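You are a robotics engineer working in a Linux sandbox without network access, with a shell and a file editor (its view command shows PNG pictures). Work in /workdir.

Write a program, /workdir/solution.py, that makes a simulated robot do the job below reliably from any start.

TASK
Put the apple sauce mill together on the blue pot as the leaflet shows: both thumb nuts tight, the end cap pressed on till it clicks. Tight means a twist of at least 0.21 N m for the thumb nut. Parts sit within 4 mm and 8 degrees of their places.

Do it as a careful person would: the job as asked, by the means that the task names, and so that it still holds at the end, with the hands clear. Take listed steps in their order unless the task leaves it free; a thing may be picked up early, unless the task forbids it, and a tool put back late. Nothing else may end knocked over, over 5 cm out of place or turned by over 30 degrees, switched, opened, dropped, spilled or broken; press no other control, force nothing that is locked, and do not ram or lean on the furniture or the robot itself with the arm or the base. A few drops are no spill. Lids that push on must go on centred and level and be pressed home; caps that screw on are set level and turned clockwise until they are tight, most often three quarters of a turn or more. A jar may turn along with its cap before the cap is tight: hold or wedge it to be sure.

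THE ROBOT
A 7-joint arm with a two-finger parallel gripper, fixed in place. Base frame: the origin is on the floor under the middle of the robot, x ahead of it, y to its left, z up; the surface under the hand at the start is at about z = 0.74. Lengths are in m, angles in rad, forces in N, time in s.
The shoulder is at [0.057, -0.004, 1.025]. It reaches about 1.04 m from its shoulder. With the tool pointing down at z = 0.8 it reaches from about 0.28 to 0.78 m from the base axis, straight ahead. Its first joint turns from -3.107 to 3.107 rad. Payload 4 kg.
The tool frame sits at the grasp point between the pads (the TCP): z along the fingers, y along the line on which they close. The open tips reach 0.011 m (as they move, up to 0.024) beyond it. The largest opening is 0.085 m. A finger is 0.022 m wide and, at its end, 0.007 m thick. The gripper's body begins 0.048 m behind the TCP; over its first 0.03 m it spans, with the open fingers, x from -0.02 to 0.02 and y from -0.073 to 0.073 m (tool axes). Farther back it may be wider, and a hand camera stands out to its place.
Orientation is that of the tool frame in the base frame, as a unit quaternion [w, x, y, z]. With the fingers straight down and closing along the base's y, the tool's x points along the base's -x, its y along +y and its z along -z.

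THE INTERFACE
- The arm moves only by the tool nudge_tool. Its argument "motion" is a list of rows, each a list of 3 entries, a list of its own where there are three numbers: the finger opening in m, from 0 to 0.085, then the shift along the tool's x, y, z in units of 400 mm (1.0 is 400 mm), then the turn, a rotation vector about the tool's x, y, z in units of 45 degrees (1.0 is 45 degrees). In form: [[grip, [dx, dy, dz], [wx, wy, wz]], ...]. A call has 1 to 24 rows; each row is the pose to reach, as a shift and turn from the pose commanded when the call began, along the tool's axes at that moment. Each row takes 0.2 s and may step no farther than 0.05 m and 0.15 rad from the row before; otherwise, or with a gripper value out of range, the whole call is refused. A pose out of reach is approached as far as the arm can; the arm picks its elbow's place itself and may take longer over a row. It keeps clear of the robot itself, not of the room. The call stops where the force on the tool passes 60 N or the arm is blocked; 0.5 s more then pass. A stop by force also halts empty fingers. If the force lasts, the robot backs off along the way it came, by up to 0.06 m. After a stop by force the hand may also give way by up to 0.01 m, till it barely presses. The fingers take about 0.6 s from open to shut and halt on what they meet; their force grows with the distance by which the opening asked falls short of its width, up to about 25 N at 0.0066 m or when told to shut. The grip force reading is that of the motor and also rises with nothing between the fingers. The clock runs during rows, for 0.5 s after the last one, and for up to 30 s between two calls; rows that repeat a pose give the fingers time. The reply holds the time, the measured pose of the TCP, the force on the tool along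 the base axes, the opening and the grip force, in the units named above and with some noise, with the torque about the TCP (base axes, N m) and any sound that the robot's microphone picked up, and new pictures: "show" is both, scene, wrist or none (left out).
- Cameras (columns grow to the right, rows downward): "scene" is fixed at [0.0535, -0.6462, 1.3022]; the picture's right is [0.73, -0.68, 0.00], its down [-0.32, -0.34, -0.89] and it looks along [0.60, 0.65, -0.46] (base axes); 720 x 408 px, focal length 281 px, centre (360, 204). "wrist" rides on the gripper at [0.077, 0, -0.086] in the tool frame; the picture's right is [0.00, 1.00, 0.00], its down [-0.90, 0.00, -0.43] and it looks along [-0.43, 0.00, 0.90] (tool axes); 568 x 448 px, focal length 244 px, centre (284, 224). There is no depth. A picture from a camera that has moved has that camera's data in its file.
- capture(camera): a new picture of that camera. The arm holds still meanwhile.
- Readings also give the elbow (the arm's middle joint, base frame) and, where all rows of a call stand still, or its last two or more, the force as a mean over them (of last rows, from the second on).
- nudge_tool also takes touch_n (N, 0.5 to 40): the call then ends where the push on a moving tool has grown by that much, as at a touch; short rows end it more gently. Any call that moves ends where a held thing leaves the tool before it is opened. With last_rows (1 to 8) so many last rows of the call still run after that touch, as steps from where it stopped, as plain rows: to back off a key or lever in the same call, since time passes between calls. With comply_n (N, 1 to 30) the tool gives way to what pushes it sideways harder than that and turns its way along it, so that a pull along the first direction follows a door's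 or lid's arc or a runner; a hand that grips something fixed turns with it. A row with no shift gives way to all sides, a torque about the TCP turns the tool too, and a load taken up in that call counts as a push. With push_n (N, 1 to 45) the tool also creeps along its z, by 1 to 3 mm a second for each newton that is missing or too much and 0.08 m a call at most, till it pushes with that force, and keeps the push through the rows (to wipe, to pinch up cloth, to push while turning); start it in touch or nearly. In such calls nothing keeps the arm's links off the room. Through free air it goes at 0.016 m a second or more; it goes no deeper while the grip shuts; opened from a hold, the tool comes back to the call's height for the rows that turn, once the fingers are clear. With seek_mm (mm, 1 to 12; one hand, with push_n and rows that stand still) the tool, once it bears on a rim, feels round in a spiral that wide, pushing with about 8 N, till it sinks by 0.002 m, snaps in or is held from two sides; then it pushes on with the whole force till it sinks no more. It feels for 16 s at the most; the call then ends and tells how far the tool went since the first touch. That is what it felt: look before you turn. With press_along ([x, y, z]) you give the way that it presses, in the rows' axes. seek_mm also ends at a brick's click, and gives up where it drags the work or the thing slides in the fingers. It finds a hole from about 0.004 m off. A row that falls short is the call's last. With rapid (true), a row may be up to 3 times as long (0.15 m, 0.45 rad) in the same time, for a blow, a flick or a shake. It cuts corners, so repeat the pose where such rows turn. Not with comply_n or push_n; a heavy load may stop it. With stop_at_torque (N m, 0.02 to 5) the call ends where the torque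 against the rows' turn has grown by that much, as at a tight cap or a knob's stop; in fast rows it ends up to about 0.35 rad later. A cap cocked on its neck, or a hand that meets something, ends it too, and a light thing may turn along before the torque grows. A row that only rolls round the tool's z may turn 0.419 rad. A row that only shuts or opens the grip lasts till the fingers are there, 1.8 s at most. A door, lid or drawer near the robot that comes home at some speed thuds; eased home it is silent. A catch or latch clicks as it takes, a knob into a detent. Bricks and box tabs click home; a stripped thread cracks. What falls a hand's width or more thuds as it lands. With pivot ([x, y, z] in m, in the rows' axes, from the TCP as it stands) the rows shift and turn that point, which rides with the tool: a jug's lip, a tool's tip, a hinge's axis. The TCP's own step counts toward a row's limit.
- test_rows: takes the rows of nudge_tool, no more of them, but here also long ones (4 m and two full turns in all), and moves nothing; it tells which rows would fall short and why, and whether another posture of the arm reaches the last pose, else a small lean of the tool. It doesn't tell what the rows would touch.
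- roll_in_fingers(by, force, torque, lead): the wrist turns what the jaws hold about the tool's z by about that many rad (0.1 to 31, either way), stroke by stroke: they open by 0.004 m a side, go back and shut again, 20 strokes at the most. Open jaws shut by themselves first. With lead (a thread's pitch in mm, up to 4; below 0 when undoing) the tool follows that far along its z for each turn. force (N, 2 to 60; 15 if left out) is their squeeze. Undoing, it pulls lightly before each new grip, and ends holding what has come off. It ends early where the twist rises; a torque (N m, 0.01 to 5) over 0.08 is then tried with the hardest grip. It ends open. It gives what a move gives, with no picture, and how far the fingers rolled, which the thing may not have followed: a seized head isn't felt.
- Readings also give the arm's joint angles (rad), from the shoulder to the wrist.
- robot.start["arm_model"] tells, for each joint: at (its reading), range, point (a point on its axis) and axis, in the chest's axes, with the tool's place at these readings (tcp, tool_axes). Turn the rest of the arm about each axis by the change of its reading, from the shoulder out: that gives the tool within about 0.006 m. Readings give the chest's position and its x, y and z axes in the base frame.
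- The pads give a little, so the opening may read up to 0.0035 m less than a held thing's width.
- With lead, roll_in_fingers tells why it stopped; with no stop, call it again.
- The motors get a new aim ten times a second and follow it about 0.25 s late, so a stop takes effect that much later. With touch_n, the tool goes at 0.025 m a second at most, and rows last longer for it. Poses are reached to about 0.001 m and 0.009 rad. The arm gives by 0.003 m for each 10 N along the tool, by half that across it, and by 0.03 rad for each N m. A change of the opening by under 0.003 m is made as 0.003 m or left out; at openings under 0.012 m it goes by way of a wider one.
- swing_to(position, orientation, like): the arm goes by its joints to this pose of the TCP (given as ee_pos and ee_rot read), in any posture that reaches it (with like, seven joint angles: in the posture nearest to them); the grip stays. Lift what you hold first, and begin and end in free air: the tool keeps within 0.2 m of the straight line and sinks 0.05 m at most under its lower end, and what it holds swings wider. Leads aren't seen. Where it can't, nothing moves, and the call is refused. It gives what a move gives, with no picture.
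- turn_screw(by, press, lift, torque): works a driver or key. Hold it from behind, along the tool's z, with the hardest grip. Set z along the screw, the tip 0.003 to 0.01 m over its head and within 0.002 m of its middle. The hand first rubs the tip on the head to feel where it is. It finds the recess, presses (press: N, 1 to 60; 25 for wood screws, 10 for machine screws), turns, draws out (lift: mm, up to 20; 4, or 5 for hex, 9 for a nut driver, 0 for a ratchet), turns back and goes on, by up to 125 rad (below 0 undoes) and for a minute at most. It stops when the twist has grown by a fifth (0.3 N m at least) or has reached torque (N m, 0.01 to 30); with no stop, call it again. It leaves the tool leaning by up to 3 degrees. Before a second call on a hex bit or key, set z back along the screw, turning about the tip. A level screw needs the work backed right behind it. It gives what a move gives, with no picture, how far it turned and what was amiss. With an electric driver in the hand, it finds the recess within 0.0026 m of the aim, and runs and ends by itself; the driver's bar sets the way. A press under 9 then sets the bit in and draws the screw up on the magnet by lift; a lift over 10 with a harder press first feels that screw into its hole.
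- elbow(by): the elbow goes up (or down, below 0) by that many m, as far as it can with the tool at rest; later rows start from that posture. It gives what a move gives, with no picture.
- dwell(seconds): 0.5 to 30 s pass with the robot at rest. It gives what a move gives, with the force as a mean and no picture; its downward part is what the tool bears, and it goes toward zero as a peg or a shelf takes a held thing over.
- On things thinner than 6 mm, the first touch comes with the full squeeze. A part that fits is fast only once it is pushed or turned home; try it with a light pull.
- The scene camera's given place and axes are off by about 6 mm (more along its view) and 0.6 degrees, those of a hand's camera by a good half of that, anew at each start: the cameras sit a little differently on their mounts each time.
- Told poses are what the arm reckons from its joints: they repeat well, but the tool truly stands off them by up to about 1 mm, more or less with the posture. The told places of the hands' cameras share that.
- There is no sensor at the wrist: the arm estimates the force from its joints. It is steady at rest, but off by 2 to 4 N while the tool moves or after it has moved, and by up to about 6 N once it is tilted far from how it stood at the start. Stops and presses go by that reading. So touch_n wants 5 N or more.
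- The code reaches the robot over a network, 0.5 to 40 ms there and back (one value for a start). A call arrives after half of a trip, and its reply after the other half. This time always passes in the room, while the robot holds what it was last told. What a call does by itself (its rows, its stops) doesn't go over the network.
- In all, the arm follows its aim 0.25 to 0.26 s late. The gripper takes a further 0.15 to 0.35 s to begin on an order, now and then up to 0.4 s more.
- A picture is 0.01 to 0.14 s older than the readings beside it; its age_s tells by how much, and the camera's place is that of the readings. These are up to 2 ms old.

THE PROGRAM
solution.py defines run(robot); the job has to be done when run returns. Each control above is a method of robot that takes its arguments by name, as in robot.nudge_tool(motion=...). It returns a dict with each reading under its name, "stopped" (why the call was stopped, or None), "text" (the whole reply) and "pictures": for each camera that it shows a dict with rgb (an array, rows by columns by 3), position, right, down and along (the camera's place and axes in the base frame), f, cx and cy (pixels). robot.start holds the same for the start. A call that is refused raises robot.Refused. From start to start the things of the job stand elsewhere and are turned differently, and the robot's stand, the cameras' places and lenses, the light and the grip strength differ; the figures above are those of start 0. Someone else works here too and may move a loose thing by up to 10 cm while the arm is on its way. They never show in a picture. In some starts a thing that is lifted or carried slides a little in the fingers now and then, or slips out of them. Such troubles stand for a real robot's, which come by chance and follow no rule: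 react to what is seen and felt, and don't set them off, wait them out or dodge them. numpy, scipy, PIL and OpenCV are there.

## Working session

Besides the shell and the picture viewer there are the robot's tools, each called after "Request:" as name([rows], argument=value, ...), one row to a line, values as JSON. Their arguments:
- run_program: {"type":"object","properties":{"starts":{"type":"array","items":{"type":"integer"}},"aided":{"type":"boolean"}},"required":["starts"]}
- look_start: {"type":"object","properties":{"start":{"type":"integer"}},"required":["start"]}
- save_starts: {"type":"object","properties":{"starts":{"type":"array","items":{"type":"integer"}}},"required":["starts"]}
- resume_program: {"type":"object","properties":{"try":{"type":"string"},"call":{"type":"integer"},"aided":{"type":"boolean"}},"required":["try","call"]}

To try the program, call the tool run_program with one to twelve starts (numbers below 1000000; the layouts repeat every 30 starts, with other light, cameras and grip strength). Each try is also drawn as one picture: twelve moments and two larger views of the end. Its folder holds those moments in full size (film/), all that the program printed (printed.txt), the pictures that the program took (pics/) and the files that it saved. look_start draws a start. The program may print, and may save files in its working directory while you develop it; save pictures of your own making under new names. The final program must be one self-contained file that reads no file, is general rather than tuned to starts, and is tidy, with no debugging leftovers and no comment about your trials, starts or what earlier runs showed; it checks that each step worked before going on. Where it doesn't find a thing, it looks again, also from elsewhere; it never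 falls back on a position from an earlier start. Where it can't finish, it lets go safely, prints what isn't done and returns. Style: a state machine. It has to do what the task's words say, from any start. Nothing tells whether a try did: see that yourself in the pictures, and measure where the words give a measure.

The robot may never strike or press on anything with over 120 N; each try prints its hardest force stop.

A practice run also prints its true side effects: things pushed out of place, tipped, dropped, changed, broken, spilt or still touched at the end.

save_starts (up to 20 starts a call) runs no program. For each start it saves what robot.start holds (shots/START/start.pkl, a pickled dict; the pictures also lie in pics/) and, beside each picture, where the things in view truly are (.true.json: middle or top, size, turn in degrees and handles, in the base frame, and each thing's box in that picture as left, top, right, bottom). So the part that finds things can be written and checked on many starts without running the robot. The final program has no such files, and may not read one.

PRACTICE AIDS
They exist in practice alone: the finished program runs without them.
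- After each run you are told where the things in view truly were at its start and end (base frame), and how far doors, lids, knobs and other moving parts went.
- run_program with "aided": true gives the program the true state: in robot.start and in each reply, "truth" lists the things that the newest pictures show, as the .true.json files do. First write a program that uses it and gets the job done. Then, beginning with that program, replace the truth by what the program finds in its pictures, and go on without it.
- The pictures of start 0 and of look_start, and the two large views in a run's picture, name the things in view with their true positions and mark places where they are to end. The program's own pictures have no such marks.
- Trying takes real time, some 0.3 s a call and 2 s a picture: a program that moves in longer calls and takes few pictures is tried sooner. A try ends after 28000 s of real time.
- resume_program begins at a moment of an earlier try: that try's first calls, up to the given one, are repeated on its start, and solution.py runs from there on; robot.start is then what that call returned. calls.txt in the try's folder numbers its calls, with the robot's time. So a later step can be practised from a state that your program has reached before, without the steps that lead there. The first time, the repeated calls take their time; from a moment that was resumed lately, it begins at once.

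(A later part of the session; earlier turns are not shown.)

Request:
run_program(starts=[0,1,2,3,4,5,6,7,8,9,10,11])

```text
start 0: the program ran to its end; ended at 721 s after 466 calls; force stops 0; side effects: none; picture: runs/021_start0/film.png
truly, at the start (base frame, m): mill pot middle [0.744, 0.126, 0.813], turned 5.0 degrees; mill hopper middle [0.753, 0.446, 0.773], turned 169.0 degrees; sieve disc middle [0.523, -0.247, 0.75], turned 115.0 degrees; mill rotor middle [0.557, -0.052, 0.787], turned -170.0 degrees; spacer sleeve middle [0.642, 0.282, 0.755], turned 8.0 degrees; bridge bar middle [0.461, 0.048, 0.745], turned 173.0 degrees; mill crank middle [0.768, -0.014, 0.761], turned -168.0 degrees; thumb nut middle [0.568, 0.442, 0.749], turned -31.0 degrees; thumb nut middle [0.437, 0.259, 0.749], turned -161.0 degrees; end cap middle [0.708, -0.21, 0.748], turned -94.0 degrees; rotor rest middle [0.765, -0.105, 0.756], turned -90.0 degrees
truly, at the end (base frame, m): mill pot middle [0.628, 0.044, 0.813], turned 3.0 degrees; mill hopper middle [0.629, 0.044, 0.832], turned -177.0 degrees; sieve disc middle [0.627, 0.043, 0.812], turned 149.0 degrees; mill rotor middle [0.627, 0.043, 0.854], turned -177.0 degrees; spacer sleeve middle [0.627, 0.043, 0.849], turned -31.0 degrees; bridge bar middle [0.628, 0.043, 0.87], turned -177.0 degrees; mill crank middle [0.593, 0.042, 0.899], turned -177.0 degrees; thumb nut middle [0.732, 0.049, 0.89], turned -72.0 degrees; thumb nut middle [0.525, 0.039, 0.89], turned 173.0 degrees; end cap middle [0.702, -0.19, 0.75], turned 3.0 degrees; topping spoon middle [0.825, -0.29, 0.809], turned -90.0 degrees; rotor rest middle [0.765, -0.105, 0.756], turned -90.0 degrees; topping spoon middle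 [0.825, -0.34, 0.809], turned -90.0 degrees; topping spoon middle [0.825, -0.39, 0.809], turned -90.0 degrees; spoon block middle [0.825, -0.395, 0.755], turned -90.0 degrees; topping spoon middle [0.825, -0.44, 0.809], turned -90.0 degrees
grasp: stopped in row 6: the held thing left the tool; the commanded pose is now the measured one
approach: the hopper is not where it was
carry: stopped in row 6: the held thing left the tool; the commanded pose is now the measured one
approach: the cap is not where it was
approach: the cap is not where it was
approach: the cap is not where it was
approach: the cap is not where it was
approach: the cap is not where it was
approach: the cap is not where it was
approach: the cap is not where it was
not done: fit the cap

start 1: the program ran to its end; ended at 17 s after 14 calls; force stops 0; side effects: none; picture: runs/021_start1/film.png
truly, at the start (base frame, m): mill pot middle [0.695, 0.096, 0.813], turned -91.0 degrees; mill hopper middle [0.756, 0.415, 0.773], turned -87.0 degrees; sieve disc middle [0.447, 0.018, 0.75], turned 31.0 degrees; mill rotor middle [0.83, -0.054, 0.787], turned 72.0 degrees; spacer sleeve middle [0.509, 0.152, 0.755], turned -125.0 degrees; bridge bar middle [0.58, 0.1, 0.745], turned -90.0 degrees; mill crank middle [0.645, -0.196, 0.761], turned 80.0 degrees; thumb nut middle [0.403, 0.166, 0.749], turned 150.0 degrees; thumb nut middle [0.443, 0.353, 0.749], turned 110.0 degrees; end cap middle [0.629, -0.123, 0.748], turned 96.0 degrees
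truly, at the end (base frame, m): mill pot middle [0.695, 0.096, 0.813], turned -91.0 degrees; mill hopper middle [0.756, 0.415, 0.773], turned -87.0 degrees; sieve disc middle [0.447, 0.018, 0.75], turned 31.0 degrees; mill rotor middle [0.83, -0.054, 0.787], turned 72.0 degrees; spacer sleeve middle [0.509, 0.152, 0.755], turned -125.0 degrees; bridge bar middle [0.58, 0.1, 0.745], turned -90.0 degrees; mill crank middle [0.645, -0.196, 0.761], turned 80.0 degrees; thumb nut middle [0.403, 0.166, 0.749], turned 150.0 degrees; thumb nut middle [0.443, 0.353, 0.749], turned 110.0 degrees; end cap middle [0.629, -0.123, 0.748], turned 96.0 degrees
survey: no free way
survey: no free way
survey: no free way
survey: no free way
survey: no free way
survey: no free way
survey: no free way
not done: fit the hopper, fit the disc, fit the rotor, fit the sleeve, fit the bar, fit the first nut, fit the

start 2: the program ran to its end; ended at 158 s after 91 calls; force stops 0; side effects: mill rotor is still touched; picture: runs/021_start2/film.png
truly, at the start (base frame, m): mill pot middle [0.69, 0.099, 0.813], turned 139.0 degrees; mill hopper middle [0.651, 0.424, 0.773], turned -78.0 degrees; sieve disc middle [0.58, -0.105, 0.75], turned -90.0 degrees; mill rotor middle [0.658, -0.128, 0.781], turned -118.0 degrees; spacer sleeve middle [0.513, 0.453, 0.755], turned 20.0 degrees; bridge bar middle [0.383, 0.11, 0.745], turned 96.0 degrees; mill crank middle [0.666, -0.211, 0.761], turned 36.0 degrees; thumb nut middle [0.45, 0.161, 0.749], turned -79.0 degrees; thumb nut middle [0.455, 0.461, 0.749], turned -71.0 degrees; end cap middle [0.456, -0.159, 0.748], turned 41.0 degrees
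truly, at the end (base frame, m): mill pot middle [0.66, 0.077, 0.813], turned 136.0 degrees; mill hopper middle [0.66, 0.077, 0.832], turned -44.0 degrees; sieve disc middle [0.58, -0.105, 0.75], turned -90.0 degrees; mill rotor middle [0.67, -0.119, 0.789], turned -175.0 degrees; spacer sleeve middle [0.513, 0.453, 0.755], turned 20.0 degrees; bridge bar middle [0.383, 0.11, 0.745], turned 96.0 degrees; mill crank middle [0.666, -0.211, 0.761], turned 36.0 degrees; thumb nut middle [0.45, 0.161, 0.749], turned -79.0 degrees; thumb nut middle [0.455, 0.461, 0.749], turned -71.0 degrees; end cap middle [0.456, -0.159, 0.748], turned 41.0 degrees; rotor rest middle [0.727, -0.092, 0.756], turned -88.0 degrees; topping spoon middle [0.775, -0.29, 0.809], turned -90.0 degrees; topping spoon middle [0.775, -0.34, 0.809], turned -90.0 degrees; spoon block middle [0.775, -0.395, 0.755], turned -90.0 degrees; apple sauce mill leaflet middle [0.945, 0.016, 0.873], turned -91.0 degrees; caddy deck middle [0.615, -0.458, 0.754], turned -90.0 degrees
set_down: the rotor does not sit in the fingers as it should
set_down: the rotor does not sit in the fingers as it should
set_down: the rotor does not sit in the fingers as it should
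set_down: the rotor does not sit in the fingers as it should
set_down: the rotor does not sit in the fingers as it should
not done: fit the disc, fit the rotor, fit the sleeve, fit the bar, fit the first nut, fit the second nut, fit

start 3: the program ran to its end; ended at 359 s after 224 calls; force stops 0; side effects: none; picture: runs/021_start3/film.png
truly, at the start (base frame, m): mill pot middle [0.697, 0.047, 0.813], turned -91.0 degrees; mill hopper middle [0.781, 0.427, 0.773], turned 11.0 degrees; sieve disc middle [0.471, -0.168, 0.75], turned -87.0 degrees; mill rotor middle [0.726, -0.241, 0.781], turned -157.0 degrees; spacer sleeve middle [0.606, 0.324, 0.755], turned -111.0 degrees; bridge bar middle [0.478, 0.043, 0.745], turned -143.0 degrees; mill crank middle [0.633, -0.316, 0.761], turned -83.0 degrees; thumb nut middle [0.49, 0.214, 0.749], turned -136.0 degrees; thumb nut middle [0.514, 0.389, 0.749], turned -105.0 degrees; end cap middle [0.615, -0.182, 0.748], turned 172.0 degrees
truly, at the end (base frame, m): mill pot middle [0.697, 0.047, 0.813], turned -91.0 degrees; mill hopper middle [0.698, 0.047, 0.832], turned -91.0 degrees; sieve disc middle [0.698, 0.047, 0.812], turned -67.0 degrees; mill rotor middle [0.698, 0.046, 0.855], turned -91.0 degrees; spacer sleeve middle [0.699, 0.046, 0.849], turned -137.0 degrees; bridge bar middle [0.698, 0.047, 0.87], turned -91.0 degrees; mill crank middle [0.698, 0.012, 0.899], turned -89.0 degrees; thumb nut middle [0.696, -0.057, 0.89], turned -171.0 degrees; thumb nut middle [0.698, 0.151, 0.89], turned -137.0 degrees; end cap middle [0.698, 0.046, 0.901], turned -169.0 degrees; rotor rest middle [0.751, -0.159, 0.756], turned -64.0 degrees; apple sauce mill leaflet middle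 [0.921, 0.046, 0.873], turned -88.0 degrees; topping spoon middle [0.825, -0.34, 0.809], turned -90.0 degrees; topping spoon middle [0.825, -0.39, 0.809], turned -90.0 degrees
the mill is together, both nuts are tight and the cap is pressed on

start 4: the program ran to its end; ended at 16 s after 14 calls; force stops 0; side effects: none; picture: runs/021_start4/film.png
truly, at the start (base frame, m): mill pot middle [0.711, 0.232, 0.813], turned 98.0 degrees; mill hopper middle [0.725, 0.511, 0.773], turned -84.0 degrees; sieve disc middle [0.502, -0.049, 0.75], turned -120.0 degrees; mill rotor middle [0.554, -0.065, 0.781], turned 87.0 degrees; spacer sleeve middle [0.487, 0.528, 0.755], turned 126.0 degrees; bridge bar middle [0.515, 0.282, 0.745], turned -110.0 degrees; mill crank middle [0.571, -0.175, 0.761], turned 167.0 degrees; thumb nut middle [0.841, 0.312, 0.749], turned 128.0 degrees; thumb nut middle [0.594, 0.466, 0.749], turned 174.0 degrees; end cap middle [0.606, -0.01, 0.748], turned 21.0 degrees
truly, at the end (base frame, m): mill pot middle [0.711, 0.232, 0.813], turned 98.0 degrees; mill hopper middle [0.725, 0.511, 0.773], turned -84.0 degrees; sieve disc middle [0.502, -0.049, 0.75], turned -120.0 degrees; mill rotor middle [0.554, -0.065, 0.781], turned 87.0 degrees; spacer sleeve middle [0.487, 0.528, 0.755], turned 126.0 degrees; bridge bar middle [0.515, 0.282, 0.745], turned -110.0 degrees; mill crank middle [0.571, -0.175, 0.761], turned 167.0 degrees; thumb nut middle [0.841, 0.312, 0.749], turned 128.0 degrees; thumb nut middle [0.594, 0.466, 0.749], turned 174.0 degrees; end cap middle [0.606, -0.01, 0.748], turned 21.0 degrees
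survey: no free way
survey: no free way
survey: no free way
survey: no free way
survey: no free way
survey: no free way
survey: no free way
not done: fit the hopper, fit the disc, fit the rotor, fit the sleeve, fit the bar, fit the first nut, fit the

start 5: the program ran to its end; ended at 16 s after 14 calls; force stops 0; side effects: none; picture: runs/021_start5/film.png
truly, at the start (base frame, m): mill pot middle [0.757, 0.152, 0.813], turned -79.0 degrees; mill hopper middle [0.778, 0.448, 0.773], turned 95.0 degrees; sieve disc middle [0.619, -0.175, 0.75], turned 166.0 degrees; mill rotor middle [0.628, -0.215, 0.79], turned -12.0 degrees; spacer sleeve middle [0.578, 0.389, 0.755], turned 138.0 degrees; bridge bar middle [0.508, 0.167, 0.745], turned 71.0 degrees; mill crank middle [0.698, -0.034, 0.761], turned -18.0 degrees; thumb nut middle [0.485, 0.351, 0.749], turned 33.0 degrees; thumb nut middle [0.614, 0.036, 0.749], turned -40.0 degrees; end cap middle [0.72, -0.106, 0.748], turned 95.0 degrees
truly, at the end (base frame, m): mill pot middle [0.757, 0.152, 0.813], turned -79.0 degrees; mill hopper middle [0.778, 0.448, 0.773], turned 95.0 degrees; sieve disc middle [0.619, -0.175, 0.75], turned 166.0 degrees; mill rotor middle [0.628, -0.215, 0.79], turned -12.0 degrees; spacer sleeve middle [0.578, 0.389, 0.755], turned 138.0 degrees; bridge bar middle [0.508, 0.167, 0.745], turned 71.0 degrees; mill crank middle [0.698, -0.034, 0.761], turned -18.0 degrees; thumb nut middle [0.485, 0.351, 0.749], turned 33.0 degrees; thumb nut middle [0.614, 0.036, 0.749], turned -40.0 degrees; end cap middle [0.72, -0.106, 0.748], turned 95.0 degrees
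survey: no free way
survey: no free way
survey: no free way
survey: no free way
survey: no free way
survey: no free way
survey: no free way
not done: fit the hopper, fit the disc, fit the rotor, fit the sleeve, fit the bar, fit the first nut, fit the

start 6: the program ran to its end; ended at 525 s after 335 calls; force stops 0; side effects: none; picture: runs/021_start6/film.png
truly, at the start (base frame, m): mill pot middle [0.755, 0.15, 0.813], turned -90.0 degrees; mill hopper middle [0.773, 0.467, 0.773], turned -86.0 degrees; sieve disc middle [0.604, -0.12, 0.75], turned -117.0 degrees; mill rotor middle [0.615, 0.104, 0.787], turned 52.0 degrees; spacer sleeve middle [0.647, 0.199, 0.755], turned -58.0 degrees; bridge bar middle [0.535, 0.2, 0.745], turned -94.0 degrees; mill crank middle [0.547, -0.255, 0.761], turned 15.0 degrees; thumb nut middle [0.637, 0.405, 0.749], turned -128.0 degrees; thumb nut middle [0.584, 0.489, 0.749], turned 140.0 degrees; end cap middle [0.749, -0.241, 0.748], turned 157.0 degrees
truly, at the end (base frame, m): mill pot middle [0.714, 0.079, 0.813], turned -92.0 degrees; mill hopper middle [0.712, 0.08, 0.814], turned -116.0 degrees; sieve disc middle [0.604, -0.12, 0.75], turned -117.0 degrees; mill rotor middle [0.515, -0.402, 0.788], turned 4.0 degrees; spacer sleeve middle [0.647, 0.199, 0.755], turned -58.0 degrees; bridge bar middle [0.535, 0.2, 0.745], turned -94.0 degrees; mill crank middle [0.547, -0.255, 0.761], turned 15.0 degrees; thumb nut middle [0.637, 0.405, 0.749], turned -128.0 degrees; thumb nut middle [0.584, 0.489, 0.749], turned 140.0 degrees; rotor rest middle [0.815, -0.055, 0.756], turned -90.0 degrees
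release: the hopper is not in its seat
not done: fit the hopper, fit the disc, fit the rotor, fit the sleeve, fit the bar, fit the first nut, fit the

start 7: the program ran to its end; ended at 17 s after 14 calls; force stops 0; side effects: none; picture: runs/021_start7/film.png
truly, at the start (base frame, m): mill pot middle [0.686, 0.049, 0.813], turned -90.0 degrees; mill hopper middle [0.691, 0.405, 0.773], turned -82.0 degrees; sieve disc middle [0.412, -0.116, 0.75], turned -164.0 degrees; mill rotor middle [0.447, -0.019, 0.787], turned 89.0 degrees; spacer sleeve middle [0.504, 0.179, 0.755], turned -102.0 degrees; bridge bar middle [0.446, 0.149, 0.745], turned 83.0 degrees; mill crank middle [0.593, -0.21, 0.761], turned 114.0 degrees; thumb nut middle [0.568, 0.173, 0.749], turned 46.0 degrees; thumb nut middle [0.383, 0.282, 0.749], turned -59.0 degrees; end cap middle [0.751, -0.276, 0.748], turned 142.0 degrees
truly, at the end (base frame, m): mill pot middle [0.686, 0.049, 0.813], turned -90.0 degrees; mill hopper middle [0.691, 0.405, 0.773], turned -82.0 degrees; sieve disc middle [0.412, -0.116, 0.75], turned -164.0 degrees; mill rotor middle [0.447, -0.019, 0.787], turned 89.0 degrees; spacer sleeve middle [0.504, 0.179, 0.755], turned -102.0 degrees; bridge bar middle [0.446, 0.149, 0.745], turned 83.0 degrees; mill crank middle [0.593, -0.21, 0.761], turned 114.0 degrees; thumb nut middle [0.568, 0.173, 0.749], turned 46.0 degrees; thumb nut middle [0.383, 0.282, 0.749], turned -59.0 degrees; end cap middle [0.751, -0.276, 0.748], turned 142.0 degrees
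survey: no free way
survey: no free way
survey: no free way
survey: no free way
survey: no free way
survey: no free way
survey: no free way
not done: fit the hopper, fit the disc, fit the rotor, fit the sleeve, fit the bar, fit the first nut, fit the

start 8: the program ran to its end; ended at 568 s after 399 calls; force stops 0; side effects: none; picture: runs/021_start8/film.png
truly, at the start (base frame, m): mill pot middle [0.636, 0.106, 0.813], turned -73.0 degrees; mill hopper middle [0.693, 0.461, 0.773], turned 89.0 degrees; sieve disc middle [0.368, 0.061, 0.75], turned -59.0 degrees; mill rotor middle [0.393, -0.149, 0.787], turned 30.0 degrees; spacer sleeve middle [0.409, 0.33, 0.755], turned 110.0 degrees; bridge bar middle [0.486, 0.045, 0.745], turned -89.0 degrees; mill crank middle [0.391, -0.263, 0.761], turned 114.0 degrees; thumb nut middle [0.633, 0.306, 0.749], turned -98.0 degrees; thumb nut middle [0.48, 0.3, 0.749], turned 123.0 degrees; end cap middle [0.593, -0.155, 0.748], turned -63.0 degrees
truly, at the end (base frame, m): mill pot middle [0.636, 0.106, 0.813], turned -73.0 degrees; mill hopper middle [0.637, 0.106, 0.832], turned 107.0 degrees; sieve disc middle [0.637, 0.107, 0.812], turned -63.0 degrees; mill rotor middle [0.637, 0.107, 0.854], turned 107.0 degrees; spacer sleeve middle [0.302, 0.221, 0.751], turned 142.0 degrees; bridge bar middle [0.486, 0.045, 0.745], turned -89.0 degrees; mill crank middle [0.391, -0.263, 0.761], turned 114.0 degrees; thumb nut middle [0.48, 0.3, 0.749], turned 123.0 degrees; end cap middle [0.593, -0.155, 0.748], turned -63.0 degrees; rotor rest middle [0.665, -0.105, 0.756], turned -90.0 degrees; topping spoon middle [0.725, -0.29, 0.809], turned -90.0 degrees; apple sauce mill leaflet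 middle [0.879, 0.09, 0.873], turned -89.0 degrees
carry: stopped in row 5: the held thing left the tool; the commanded pose is now the measured one
not done: fit the sleeve, fit the bar, fit the first nut, fit the second nut, fit the crank, fit the cap

start 9: the program ran to its end; ended at 442 s after 270 calls; force stops 0; side effects: none; picture: runs/021_start9/film.png
truly, at the start (base frame, m): mill pot middle [0.644, -0.207, 0.813], turned -96.0 degrees; mill hopper middle [0.663, 0.124, 0.773], turned -89.0 degrees; sieve disc middle [0.409, -0.563, 0.75], turned 175.0 degrees; mill rotor middle [0.685, -0.52, 0.755], turned -22.0 degrees; spacer sleeve middle [0.498, -0.095, 0.755], turned 101.0 degrees; bridge bar middle [0.422, -0.3, 0.745], turned -120.0 degrees; mill crank middle [0.544, -0.476, 0.761], turned -116.0 degrees; thumb nut middle [0.326, -0.001, 0.749], turned 175.0 degrees; thumb nut middle [0.736, -0.039, 0.749], turned 129.0 degrees; end cap middle [0.611, -0.562, 0.748], turned 114.0 degrees; rotor rest middle [0.642, -0.398, 0.756], turned -84.0 degrees
truly, at the end (base frame, m): mill pot middle [0.644, -0.207, 0.813], turned -96.0 degrees; mill hopper middle [0.644, -0.208, 0.832], turned -97.0 degrees; sieve disc middle [0.645, -0.207, 0.812], turned -142.0 degrees; mill rotor middle [0.528, 0.039, 0.755], turned -88.0 degrees; spacer sleeve middle [0.498, -0.095, 0.755], turned 101.0 degrees; bridge bar middle [0.422, -0.3, 0.745], turned -120.0 degrees; mill crank middle [0.544, -0.476, 0.761], turned -116.0 degrees; thumb nut middle [0.326, -0.001, 0.749], turned 175.0 degrees; end cap middle [0.611, -0.562, 0.748], turned 114.0 degrees
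carry: stopped in row 6: the held thing left the tool; the commanded pose is now the measured one
carry: stopped in row 6: the held thing left the tool; the commanded pose is now the measured one
survey: the arm was blocked (hand on something outside); the commanded pose is now the measured one
survey: no free way
survey: no free way
survey: the arm was blocked (hand on something outside); the commanded pose is now the measured one
survey: no free way
survey: no free way
not done: fit the rotor, fit the sleeve, fit the bar, fit the first nut, fit the second nut, fit the crank, fi

start 10: the program ran to its end; ended at 15 s after 14 calls; force stops 0; side effects: none; picture: runs/021_start10/film.png
truly, at the start (base frame, m): mill pot middle [0.576, 0.083, 0.813], turned -90.0 degrees; mill hopper middle [0.736, 0.458, 0.773], turned -85.0 degrees; sieve disc middle [0.459, -0.202, 0.75], turned -141.0 degrees; mill rotor middle [0.724, 0.135, 0.787], turned 94.0 degrees; spacer sleeve middle [0.419, 0.384, 0.755], turned 149.0 degrees; bridge bar middle [0.415, 0.159, 0.745], turned -117.0 degrees; mill crank middle [0.736, -0.205, 0.761], turned 21.0 degrees; thumb nut middle [0.473, 0.345, 0.749], turned 159.0 degrees; thumb nut middle [0.586, 0.335, 0.749], turned -97.0 degrees; end cap middle [0.565, -0.175, 0.748], turned 177.0 degrees
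truly, at the end (base frame, m): mill pot middle [0.576, 0.083, 0.813], turned -90.0 degrees; mill hopper middle [0.736, 0.458, 0.773], turned -85.0 degrees; sieve disc middle [0.459, -0.202, 0.75], turned -141.0 degrees; mill rotor middle [0.724, 0.135, 0.787], turned 94.0 degrees; spacer sleeve middle [0.419, 0.384, 0.755], turned 149.0 degrees; bridge bar middle [0.415, 0.159, 0.745], turned -117.0 degrees; mill crank middle [0.736, -0.205, 0.761], turned 21.0 degrees; thumb nut middle [0.473, 0.345, 0.749], turned 159.0 degrees; thumb nut middle [0.586, 0.335, 0.749], turned -97.0 degrees; end cap middle [0.565, -0.175, 0.748], turned 177.0 degrees
survey: no free way
survey: no free way
survey: no free way
survey: no free way
survey: no free way
survey: no free way
survey: no free way
not done: fit the hopper, fit the disc, fit the rotor, fit the sleeve, fit the bar, fit the first nut, fit the

start 11: the program ran to its end; ended at 398 s after 251 calls; force stops 0; side effects: none; picture: runs/021_start11/film.png
truly, at the start (base frame, m): mill pot middle [0.734, 0.012, 0.813], turned -95.0 degrees; mill hopper middle [0.753, 0.307, 0.773], turned -91.0 degrees; sieve disc middle [0.617, -0.253, 0.75], turned -179.0 degrees; mill rotor middle [0.718, -0.291, 0.787], turned -81.0 degrees; spacer sleeve middle [0.52, 0.129, 0.755], turned 65.0 degrees; bridge bar middle [0.466, -0.098, 0.745], turned -56.0 degrees; mill crank middle [0.527, -0.382, 0.761], turned 46.0 degrees; thumb nut middle [0.546, 0.068, 0.749], turned -53.0 degrees; thumb nut middle [0.597, 0.009, 0.749], turned 51.0 degrees; end cap middle [0.885, -0.36, 0.748], turned -90.0 degrees
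truly, at the end (base frame, m): mill pot middle [0.718, 0.003, 0.813], turned -96.0 degrees; mill hopper middle [0.718, 0.002, 0.832], turned -97.0 degrees; sieve disc middle [0.719, 0.002, 0.812], turned -146.0 degrees; mill rotor middle [0.719, 0.003, 0.855], turned -96.0 degrees; spacer sleeve middle [0.719, 0.003, 0.849], turned 50.0 degrees; bridge bar middle [0.719, 0.003, 0.87], turned -96.0 degrees; mill crank middle [0.723, 0.037, 0.899], turned 83.0 degrees; thumb nut middle [0.73, 0.106, 0.89], turned -60.0 degrees; thumb nut middle [0.706, -0.1, 0.89], turned 46.0 degrees; end cap middle [0.719, 0.004, 0.901], turned -45.0 degrees; rotor rest middle [0.792, -0.223, 0.756], turned -109.0 degrees; apple sauce mill leaflet middle [0.988, 0.064, 0.873], turned -88.0 degrees; topping spoon middle [0.825, -0.39, 0.809], turned -90.0 degrees
the mill is together, both nuts are tight and the cap is pressed on
```

```bash
cd /workdir && ls && wc -l src/*.py && cat src/10_geometry.py src/20_models.py
```

```text
dev
pics
runs
shots
solution.py
src
start0
tab.py
tab.txt
  189 src/10_geometry.py
  165 src/20_models.py
  149 src/30_vision.py
  213 src/35_finder.py
  119 src/40_hand.py
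  355 src/50_planner.py
  400 src/60_job.py
 1590 total
from collections import Counter, namedtuple
from functools import cached_property

import cv2
import numpy as np
from scipy.spatial import cKDTree
from scipy.spatial.transform import Rotation

MM = 0.001
TABLE = 0.74
UP = np.array([0.0, 0.0, 1.0])


# ---------------------------------------------------------------- poses (4 x 4 matrices)

def pose(at=(0, 0, 0), turn=(0, 0, 0)):
    """A pose from a position and a rotation vector."""
    T = np.eye(4)
    T[:3, :3] = cv2.Rodrigues(np.array(turn, float))[0]
    T[:3, 3] = at
    return T


def shift(x=0.0, y=0.0, z=0.0):
    return pose((x, y, z))


def rot_x(a):
    return pose(turn=(a, 0, 0))


def rot_y(a):
    return pose(turn=(0, a, 0))


def rot_z(a):
    return pose(turn=(0, 0, a))


def inv(T):
    out = np.eye(4)
    out[:3, :3] = T[:3, :3].T
    out[:3, 3] = -T[:3, :3].T @ T[:3, 3]
    return out


def apply(T, points):
    return np.asarray(points) @ T[:3, :3].T + T[:3, 3]


def moved(T, by=(0, 0, 0), turn=(0, 0, 0)):
    """T shifted, and turned about its own origin, in the axes of the frame it is given in."""
    out = pose(turn=turn) @ T
    out[:3, 3] = T[:3, 3] + by
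    return out


def turn_between(A, B):
    """The rotation vector from A to B, in A's axes."""
    return Rotation.from_matrix(A[:3, :3].T @ B[:3, :3]).as_rotvec()


def distance(A, B):
    return float(np.linalg.norm(A[:3, 3] - B[:3, 3]))


def yaw_of(T):
    return float(np.arctan2(T[1, 0], T[0, 0]))


def lean_of(T):
    return float(np.arccos(np.clip(T[2, 2], -1, 1)))


def wrap(a, period=2 * np.pi):
    return (a + period / 2) % period - period / 2


def unit(v):
    return v / np.maximum(np.linalg.norm(v, axis=-1, keepdims=True), 1e-12)


# ---------------------------------------------------------------- shapes

class Shape:
    """A surface as triangles, and as short pieces of edge with the normals of the faces beside them."""

    FIELDS = ("point", "tangent", "length", "left", "right", "sharp", "weight", "triangles")

    def __init__(self, **arrays):
        self.__dict__.update(arrays)

    def __add__(self, other):
        return Shape(**{k: np.concatenate([getattr(self, k), getattr(other, k)]) for k in self.FIELDS})

    def placed(self, T):
        R = T[:3, :3].T
        return Shape(**dict(self.__dict__, point=apply(T, self.point), triangles=apply(T, self.triangles),
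                            tangent=self.tangent @ R, left=self.left @ R, right=self.right @ R))

    def twice(self):
        """The shape together with its copy half a turn round."""
        return self + self.placed(rot_z(np.pi))

    def outline(self, eye):
        """Indices of the pieces that show as edges from a point, the shape's own cover left aside."""
        to_eye = eye - self.point
        a = np.einsum("ij,ij->i", self.left, to_eye) > 0
        b = np.einsum("ij,ij->i", self.right, to_eye) > 0
        return np.flatnonzero(np.where(self.sharp, a | b, a != b) & (self.weight > 0))


def pieces(count):
    return max(1, int(np.ceil(count)))


def make_shape(edges, quads, spacing):
    """edges: (from, to, normal, normal, sharp, weight); quads: four corners each; all in mm."""
    rows = []
    for a, b, left, right, sharp, weight in edges:
        length = np.linalg.norm(b - a)
        n = pieces(length / spacing)
        rows += [(MM * (a + (b - a) * (i + 0.5) / n), (b - a) / length, MM * length / n, left, right, sharp, weight)
                 for i in range(n)]
    quads = MM * np.array(quads, float)
    columns = [np.array(c) for c in zip(*rows)] + [np.concatenate([quads[:, :3], quads[:, [0, 2, 3]]])]
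    return Shape(**dict(zip(Shape.FIELDS, columns)))


def lathe(profile, sides=32, spacing=2.0):
    """A turned shape. profile: (radius, height[, weight of that rim]) in mm, outward along the foot, then up."""
    def ring(r, z, angles):
        return np.c_[r * np.cos(angles), r * np.sin(angles), np.full(len(angles), z)]

    angles = np.arange(sides + 1) * 2 * np.pi / sides
    rings = [ring(p[0] / np.cos(np.pi / sides), p[1], angles) for p in profile]
    normals = [unit(ring(b[1] - a[1], a[0] - b[0], angles + np.pi / sides)) for a, b in zip(profile, profile[1:])]
    edges, quads = [], []
    for i, p in enumerate(profile):
        below, above = normals[max(i - 1, 0)], normals[min(i, len(normals) - 1)]
        sharp = below is above or below[0] @ above[0] < 0.8
        for k in range(sides):
            if p[0] > 0:
                edges.append((rings[i][k], rings[i][k + 1], below[k], above[k], sharp, p[2] if len(p) > 2 else 1))
            if i < len(normals):
                quads.append([rings[i][k], rings[i][k + 1], rings[i + 1][k + 1], rings[i + 1][k]])
                if abs(above[0, 2]) < 0.95:
                    edges.append((rings[i][k], rings[i + 1][k], above[k], above[(k - 1) % sides], False, 1))
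    return make_shape(edges, quads, spacing)


def block(x, y, z, foot=1.0, spacing=2.0):
    """A box between two limits on each axis, in mm; foot is the weight of its lower edges."""
    low, high = ([np.array([x[i], y[j], h], float) for i, j in ((0, 0), (1, 0), (1, 1), (0, 1))] for h in z)
    sides = [np.array(n, float) for n in ((0, -1, 0), (1, 0, 0), (0, 1, 0), (-1, 0, 0))]
    edges, quads = [], [low[::-1], high]
    for k in range(4):
        m = (k + 1) % 4
        edges += [(high[k], high[m], UP, sides[k], True, 1), (low[k], low[m], -UP, sides[k], True, foot),
                  (low[k], high[k], sides[k], sides[k - 1], True, foot)]
        quads.append([low[k], low[m], high[m], high[k]])
    return make_shape(edges, quads, spacing)


def sheet(corners, spacing=2.0):
    """A thin plate with the given corners in mm."""
    c = np.array(corners, float)
    edges = [(a, b, UP, -UP, True, 1) for a, b in zip(c, np.roll(c, -1, axis=0))]
    return make_shape(edges, [[c[0], a, b, b] for a, b in zip(c[1:], c[2:])], spacing)


def bore(radius, z, x=0.0, weight=1.0):
    """The mouth of a hole in an upper face."""
    return lathe([(radius + 0.01, z, 0), (radius, z, weight)], sides=24).placed(shift(MM * x))


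def covered(points, triangles):
    """Which points a triangle hides from the origin."""
    a, b, c = triangles[:, 0], triangles[:, 1], triangles[:, 2]
    normal = np.cross(b - a, c - a)
    side = np.einsum("ij,ij->i", normal, a)
    keep = np.abs(side) > 1e-13
    a, b, c, normal, side = a[keep], b[keep], c[keep], normal[keep], side[keep]
    sign = np.sign(side)[:, None]
    near = (points * (1 - 1.2 * MM / np.linalg.norm(points, axis=1, keepdims=True))).astype(np.float32)
    hit = near @ (normal / side[:, None]).T.astype(np.float32) > 1
    for u, v in ((a, b), (b, c), (c, a)):
        hit &= near @ (np.cross(u, v) * sign).T.astype(np.float32) > 0
    return hit.any(axis=1)


# ---------------------------------------------------------------- the hand

CAMERA = pose((0.0762, 0.0, -0.0858)) @ rot_y(-0.4443) @ rot_z(np.pi / 2)


def tip_of(opening):
    """How far the finger tips reach beyond the TCP at an opening."""
    return np.interp(opening, (0, 0.02, 0.04, 0.06, 0.085), (0.0242, 0.0238, 0.0218, 0.0183, 0.011))


def corners_of(x, y, z):
    return np.array([(i, j, k) for i in x for j in y for k in z])


def hand_hulls(opening):
    """Corner points of convex bodies that hold the fingers and the palm, in the tool's frame."""
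    half, tip = opening / 2, tip_of(opening) - 0.001
    pad = corners_of((-0.011, 0.011), (half, half + 0.0075), (tip, tip - 0.038))
    back = corners_of((-0.008, 0.008), (half + 0.003, half + 0.015), (tip - 0.008, tip - 0.04))
    link = np.vstack([corners_of((-0.015, 0.015), (half, half + 0.031), (tip - 0.038, tip - 0.05)),
                      corners_of((-0.02, 0.02), (0.004 + half / 3, 0.075), (-0.07,))])
    palm = corners_of((-0.02, 0.02), (-0.03, 0.03), (-0.053, -0.07))
    return [h * (1, side, 1) for h in (pad, back, link) for side in (1, -1)] + [palm]


def hand_balls(opening):
    """Balls (x, y, z, radius) that fill the fingers, the hand, its camera and the wrist, in the tool's frame."""
    half, tip = opening / 2, tip_of(opening)
    side = [(x, half + 0.005, tip - z, 0.0055) for x in (-0.006, 0.006) for z in (0.0055, 0.013)]
    side += [(x, half + 0.0075, tip - z, 0.008) for x in (-0.003, 0.003) for z in (0.02, 0.03)]
    side += [(0, half + 0.016, tip - z, 0.016) for z in (0.048, 0.06)] + [(0, y, -0.068, 0.02) for y in (0.015, 0.035, 0.053)]
    middle = [(0, 0, -0.1, 0.04), (0.05, 0, -0.1, 0.028), (0.08, 0, -0.097, 0.028)]
    middle += [(0, 0, -z, 0.048) for z in np.arange(0.135, 0.33, 0.035)]
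    return np.vstack([side, np.array(side) * (1, -1, 1, 1), middle])


# ---------------------------------------------------------------- the parts (mm, from the foot's middle)

STUD = 104


def rounded_top(radius, top, fillet):
    return [(radius - fillet * (1 - np.cos(a)), top - fillet * (1 - np.sin(a)))
            for a in np.linspace(0, np.pi / 2, 4)] + [(0, top)]


def pot_shape():
    post = lathe([(7.45, 74.4), (7.45, 121.7), (2.85, 121.7), (2.85, 146, 0), (2, 147), (0, 147)], 16)
    lug = block((78, 119), (-17.7, 17.7), (70.4, 74.4), foot=0.3) + post.placed(shift(STUD * MM))
    return lathe([(77.7, 0, 0.3), (77.7, 79.3), (73, 79.3), (73, 8, 0), (0, 8)], 48, 4) + lug.twice()


def hopper_shape():
    ear = sheet([(86, -14, 66), (119, -14, 66), (119, 14, 66), (86, 14, 66)]) + bore(4, 66, STUD)
    wall = [(54, 0, 0.3), (54, 12, 0), (86.7, 66), (84.6, 66), (52.2, 9.7, 0.5), (52.2, 2.8, 0.5), (43, 2.8), (43, 0, 0)]
    return lathe(wall, 48, 4) + ear.twice()


def disc_shape():
    return lathe([(0, 0), (50.6, 0, 0.3), (50.6, 3), (10, 3), (10, 20), (4.5, 20), (3.3, 19), (3.3, 8, 0), (0, 8)], 40, 3)


def rotor_shape():
    blade = sheet([(12, -8.7, 16.8), (40.3, -24, 2.8), (47.2, 0, 14.8), (40.2, 24, 26.4), (12, 8.6, 24.9)])
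    shaft = lathe([(0, 0), (2.8, 0, 0), (2.8, 15, 0), (12.5, 15), (12.5, 27), (5, 27), (5, 73), (0, 73)], 24)
    pin = lathe([(2.8, 84), (2.8, 94, 0), (2, 95), (0, 95)], 16)
    return shaft + block((-3.5, 3.5), (-3.5, 3.5), (73, 84)) + pin + blade.twice()


def nut_shape():
    wheel = [(3.1, 0), (7, 0, 0), (7, 4.5, 0), (13.3, 4.5), (13.3, 18), (3.1, 18), (3.1, 0, 0)]
    return lathe(wheel, 24, 1.5) + bore(6.3, 18)


def crank_shape():
    hole = sheet([(-4.2, -4.2, 12.1), (4.2, -4.2, 12.1), (4.2, 4.2, 12.1), (-4.2, 4.2, 12.1)])
    knob = lathe([(7.3, 5), (11.85, 17)] + rounded_top(11.85, 42, 5), 24).placed(shift(64 * MM))
    return block((-11, 11), (-11, 11), (0, 12.1), 0.3) + hole + block((11, 72.5), (-7.8, 7.8), (0, 5), 0.3) + knob


SHAPES = {
    "pot": pot_shape(),
    "hopper": hopper_shape(),
    "disc": disc_shape(),
    "rotor": rotor_shape(),
    "sleeve": lathe([(5.6, 0), (10.4, 0), (10.4, 30), (5.6, 30), (5.6, 0, 0)], 24, 1.5),
    "bar": block((-119, 119), (-12, 12), (0, 10), 0.3) + bore(5.5, 10) + bore(3.6, 10, STUD).twice(),
    "nut": nut_shape(),
    "crank": crank_shape(),
    "cap": lathe([(0, 0), (9.3, 0)] + rounded_top(9.3, 16, 3), 24, 1.5),
}


def fibonacci_sphere(count):
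    z = 1 - (2 * np.arange(count) + 1) / count
    a = np.arange(count) * np.pi * (3 - np.sqrt(5))
    return np.c_[np.sqrt(1 - z * z) * np.cos(a), np.sqrt(1 - z * z) * np.sin(a), z].astype(np.float32)


SIDES = fibonacci_sphere(150)


def thinned(points, cell):
    return points[np.unique(np.round(points / cell), axis=0, return_index=True)[1]]


def cloud_of(shape):
    """Points all over a shape's surface."""
    a, b, c = shape.triangles.transpose(1, 0, 2)
    area = np.linalg.norm(np.cross(b - a, c - a), axis=1) / 2
    random = np.random.default_rng(0)
    count = int(area.sum() / (2 * MM) ** 2)
    chosen = shape.triangles[random.choice(len(area), count, p=area / area.sum())]
    return thinned(np.vstack([shape.point, np.einsum("ij,ijk->ik", random.dirichlet([1, 1, 1], count), chosen)]), 0.003)


class Kind:
    """What is known about a part before it is seen.

    period: the turn about its axis after which it looks the same (0: any turn). spots: points inside it
    with the paint they show. rests: which way is up, in its own axes, in each way that it can lie.
    """

    def __init__(self, name, period, spots, rests=()):
        self.name, self.shape, self.period = name, SHAPES[name], period
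        self.paints = [s[0] for s in spots]
        self.spots = MM * np.array([s[1:] for s in spots], float)
        self.middle = (self.shape.point.min(axis=0) + self.shape.point.max(axis=0)) / 2
        self.size = float(np.linalg.norm(self.shape.point - self.middle, axis=1).max())
        self.cloud = cloud_of(self.shape)
        self.rests = [self.resting(unit(np.array(up, float))) for up in (UP, *rests)]
        self.sketches = np.array([self.sketch(side) for side in SIDES], np.float32)

    def resting(self, up):
        axis = unit(np.cross(up, UP) + [1e-9, 0, 0])
        return shift(z=-(self.shape.point @ up).min()) @ pose(turn=axis * np.arccos(up[2]))

    def sketch(self, side, count=64):
        """Evenly spread points of the edges that show from one side, and their tangents."""
        shape, eye = self.shape, self.middle + 0.3 * side
        index = shape.outline(eye)
        index = index[~covered(shape.point[index] - eye, shape.triangles - eye)]
        seen = np.cumsum((shape.weight * shape.length)[index] * np.linalg.norm(np.cross(shape.tangent[index], side), axis=1))
        index = index[np.searchsorted(seen, (np.arange(count) + 0.5) / count * seen[-1])]
        return shape.point[index], shape.tangent[index]


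def around(paint, radius, z, count=4):
    return [(paint, radius * np.cos(a), radius * np.sin(a), z) for a in np.arange(count) * 2 * np.pi / count]


KINDS = {kind.name: kind for kind in (
    Kind("pot", np.pi, [("blue", x, y, 74) for x in (90, -90) for y in (0, 12, -12)]),
    Kind("hopper", np.pi, around("steel", 85, 66, 8)),
    Kind("disc", 0, [("steel", 0, 0, 10)] + around("steel", 36, 3)),
    Kind("rotor", np.pi, [("steel", 0, 0, z) for z in (22, 50, 85)] + around("steel", 36, 17, 2),
         [(-0.271, -0.455, 0.848), (-0.074, 0.964, -0.254)]),
    Kind("sleeve", 0, [("green", 0, 0, 15)] + around("green", 8, 24)),
    Kind("bar", np.pi, [("red", x, 0, 8) for x in (20, -20, 60, -60, 92, -92)]),
    Kind("nut", 0, [("black", 0, 0, 8)] + around("black", 10, 14)),
    Kind("crank", 2 * np.pi, [("wood", 64, 0, 28), ("steel", 0, 0, 8), ("steel", 25, 0, 3)]),
    Kind("cap", 0, [("yellow", 0, 0, 9)]),
)}
```

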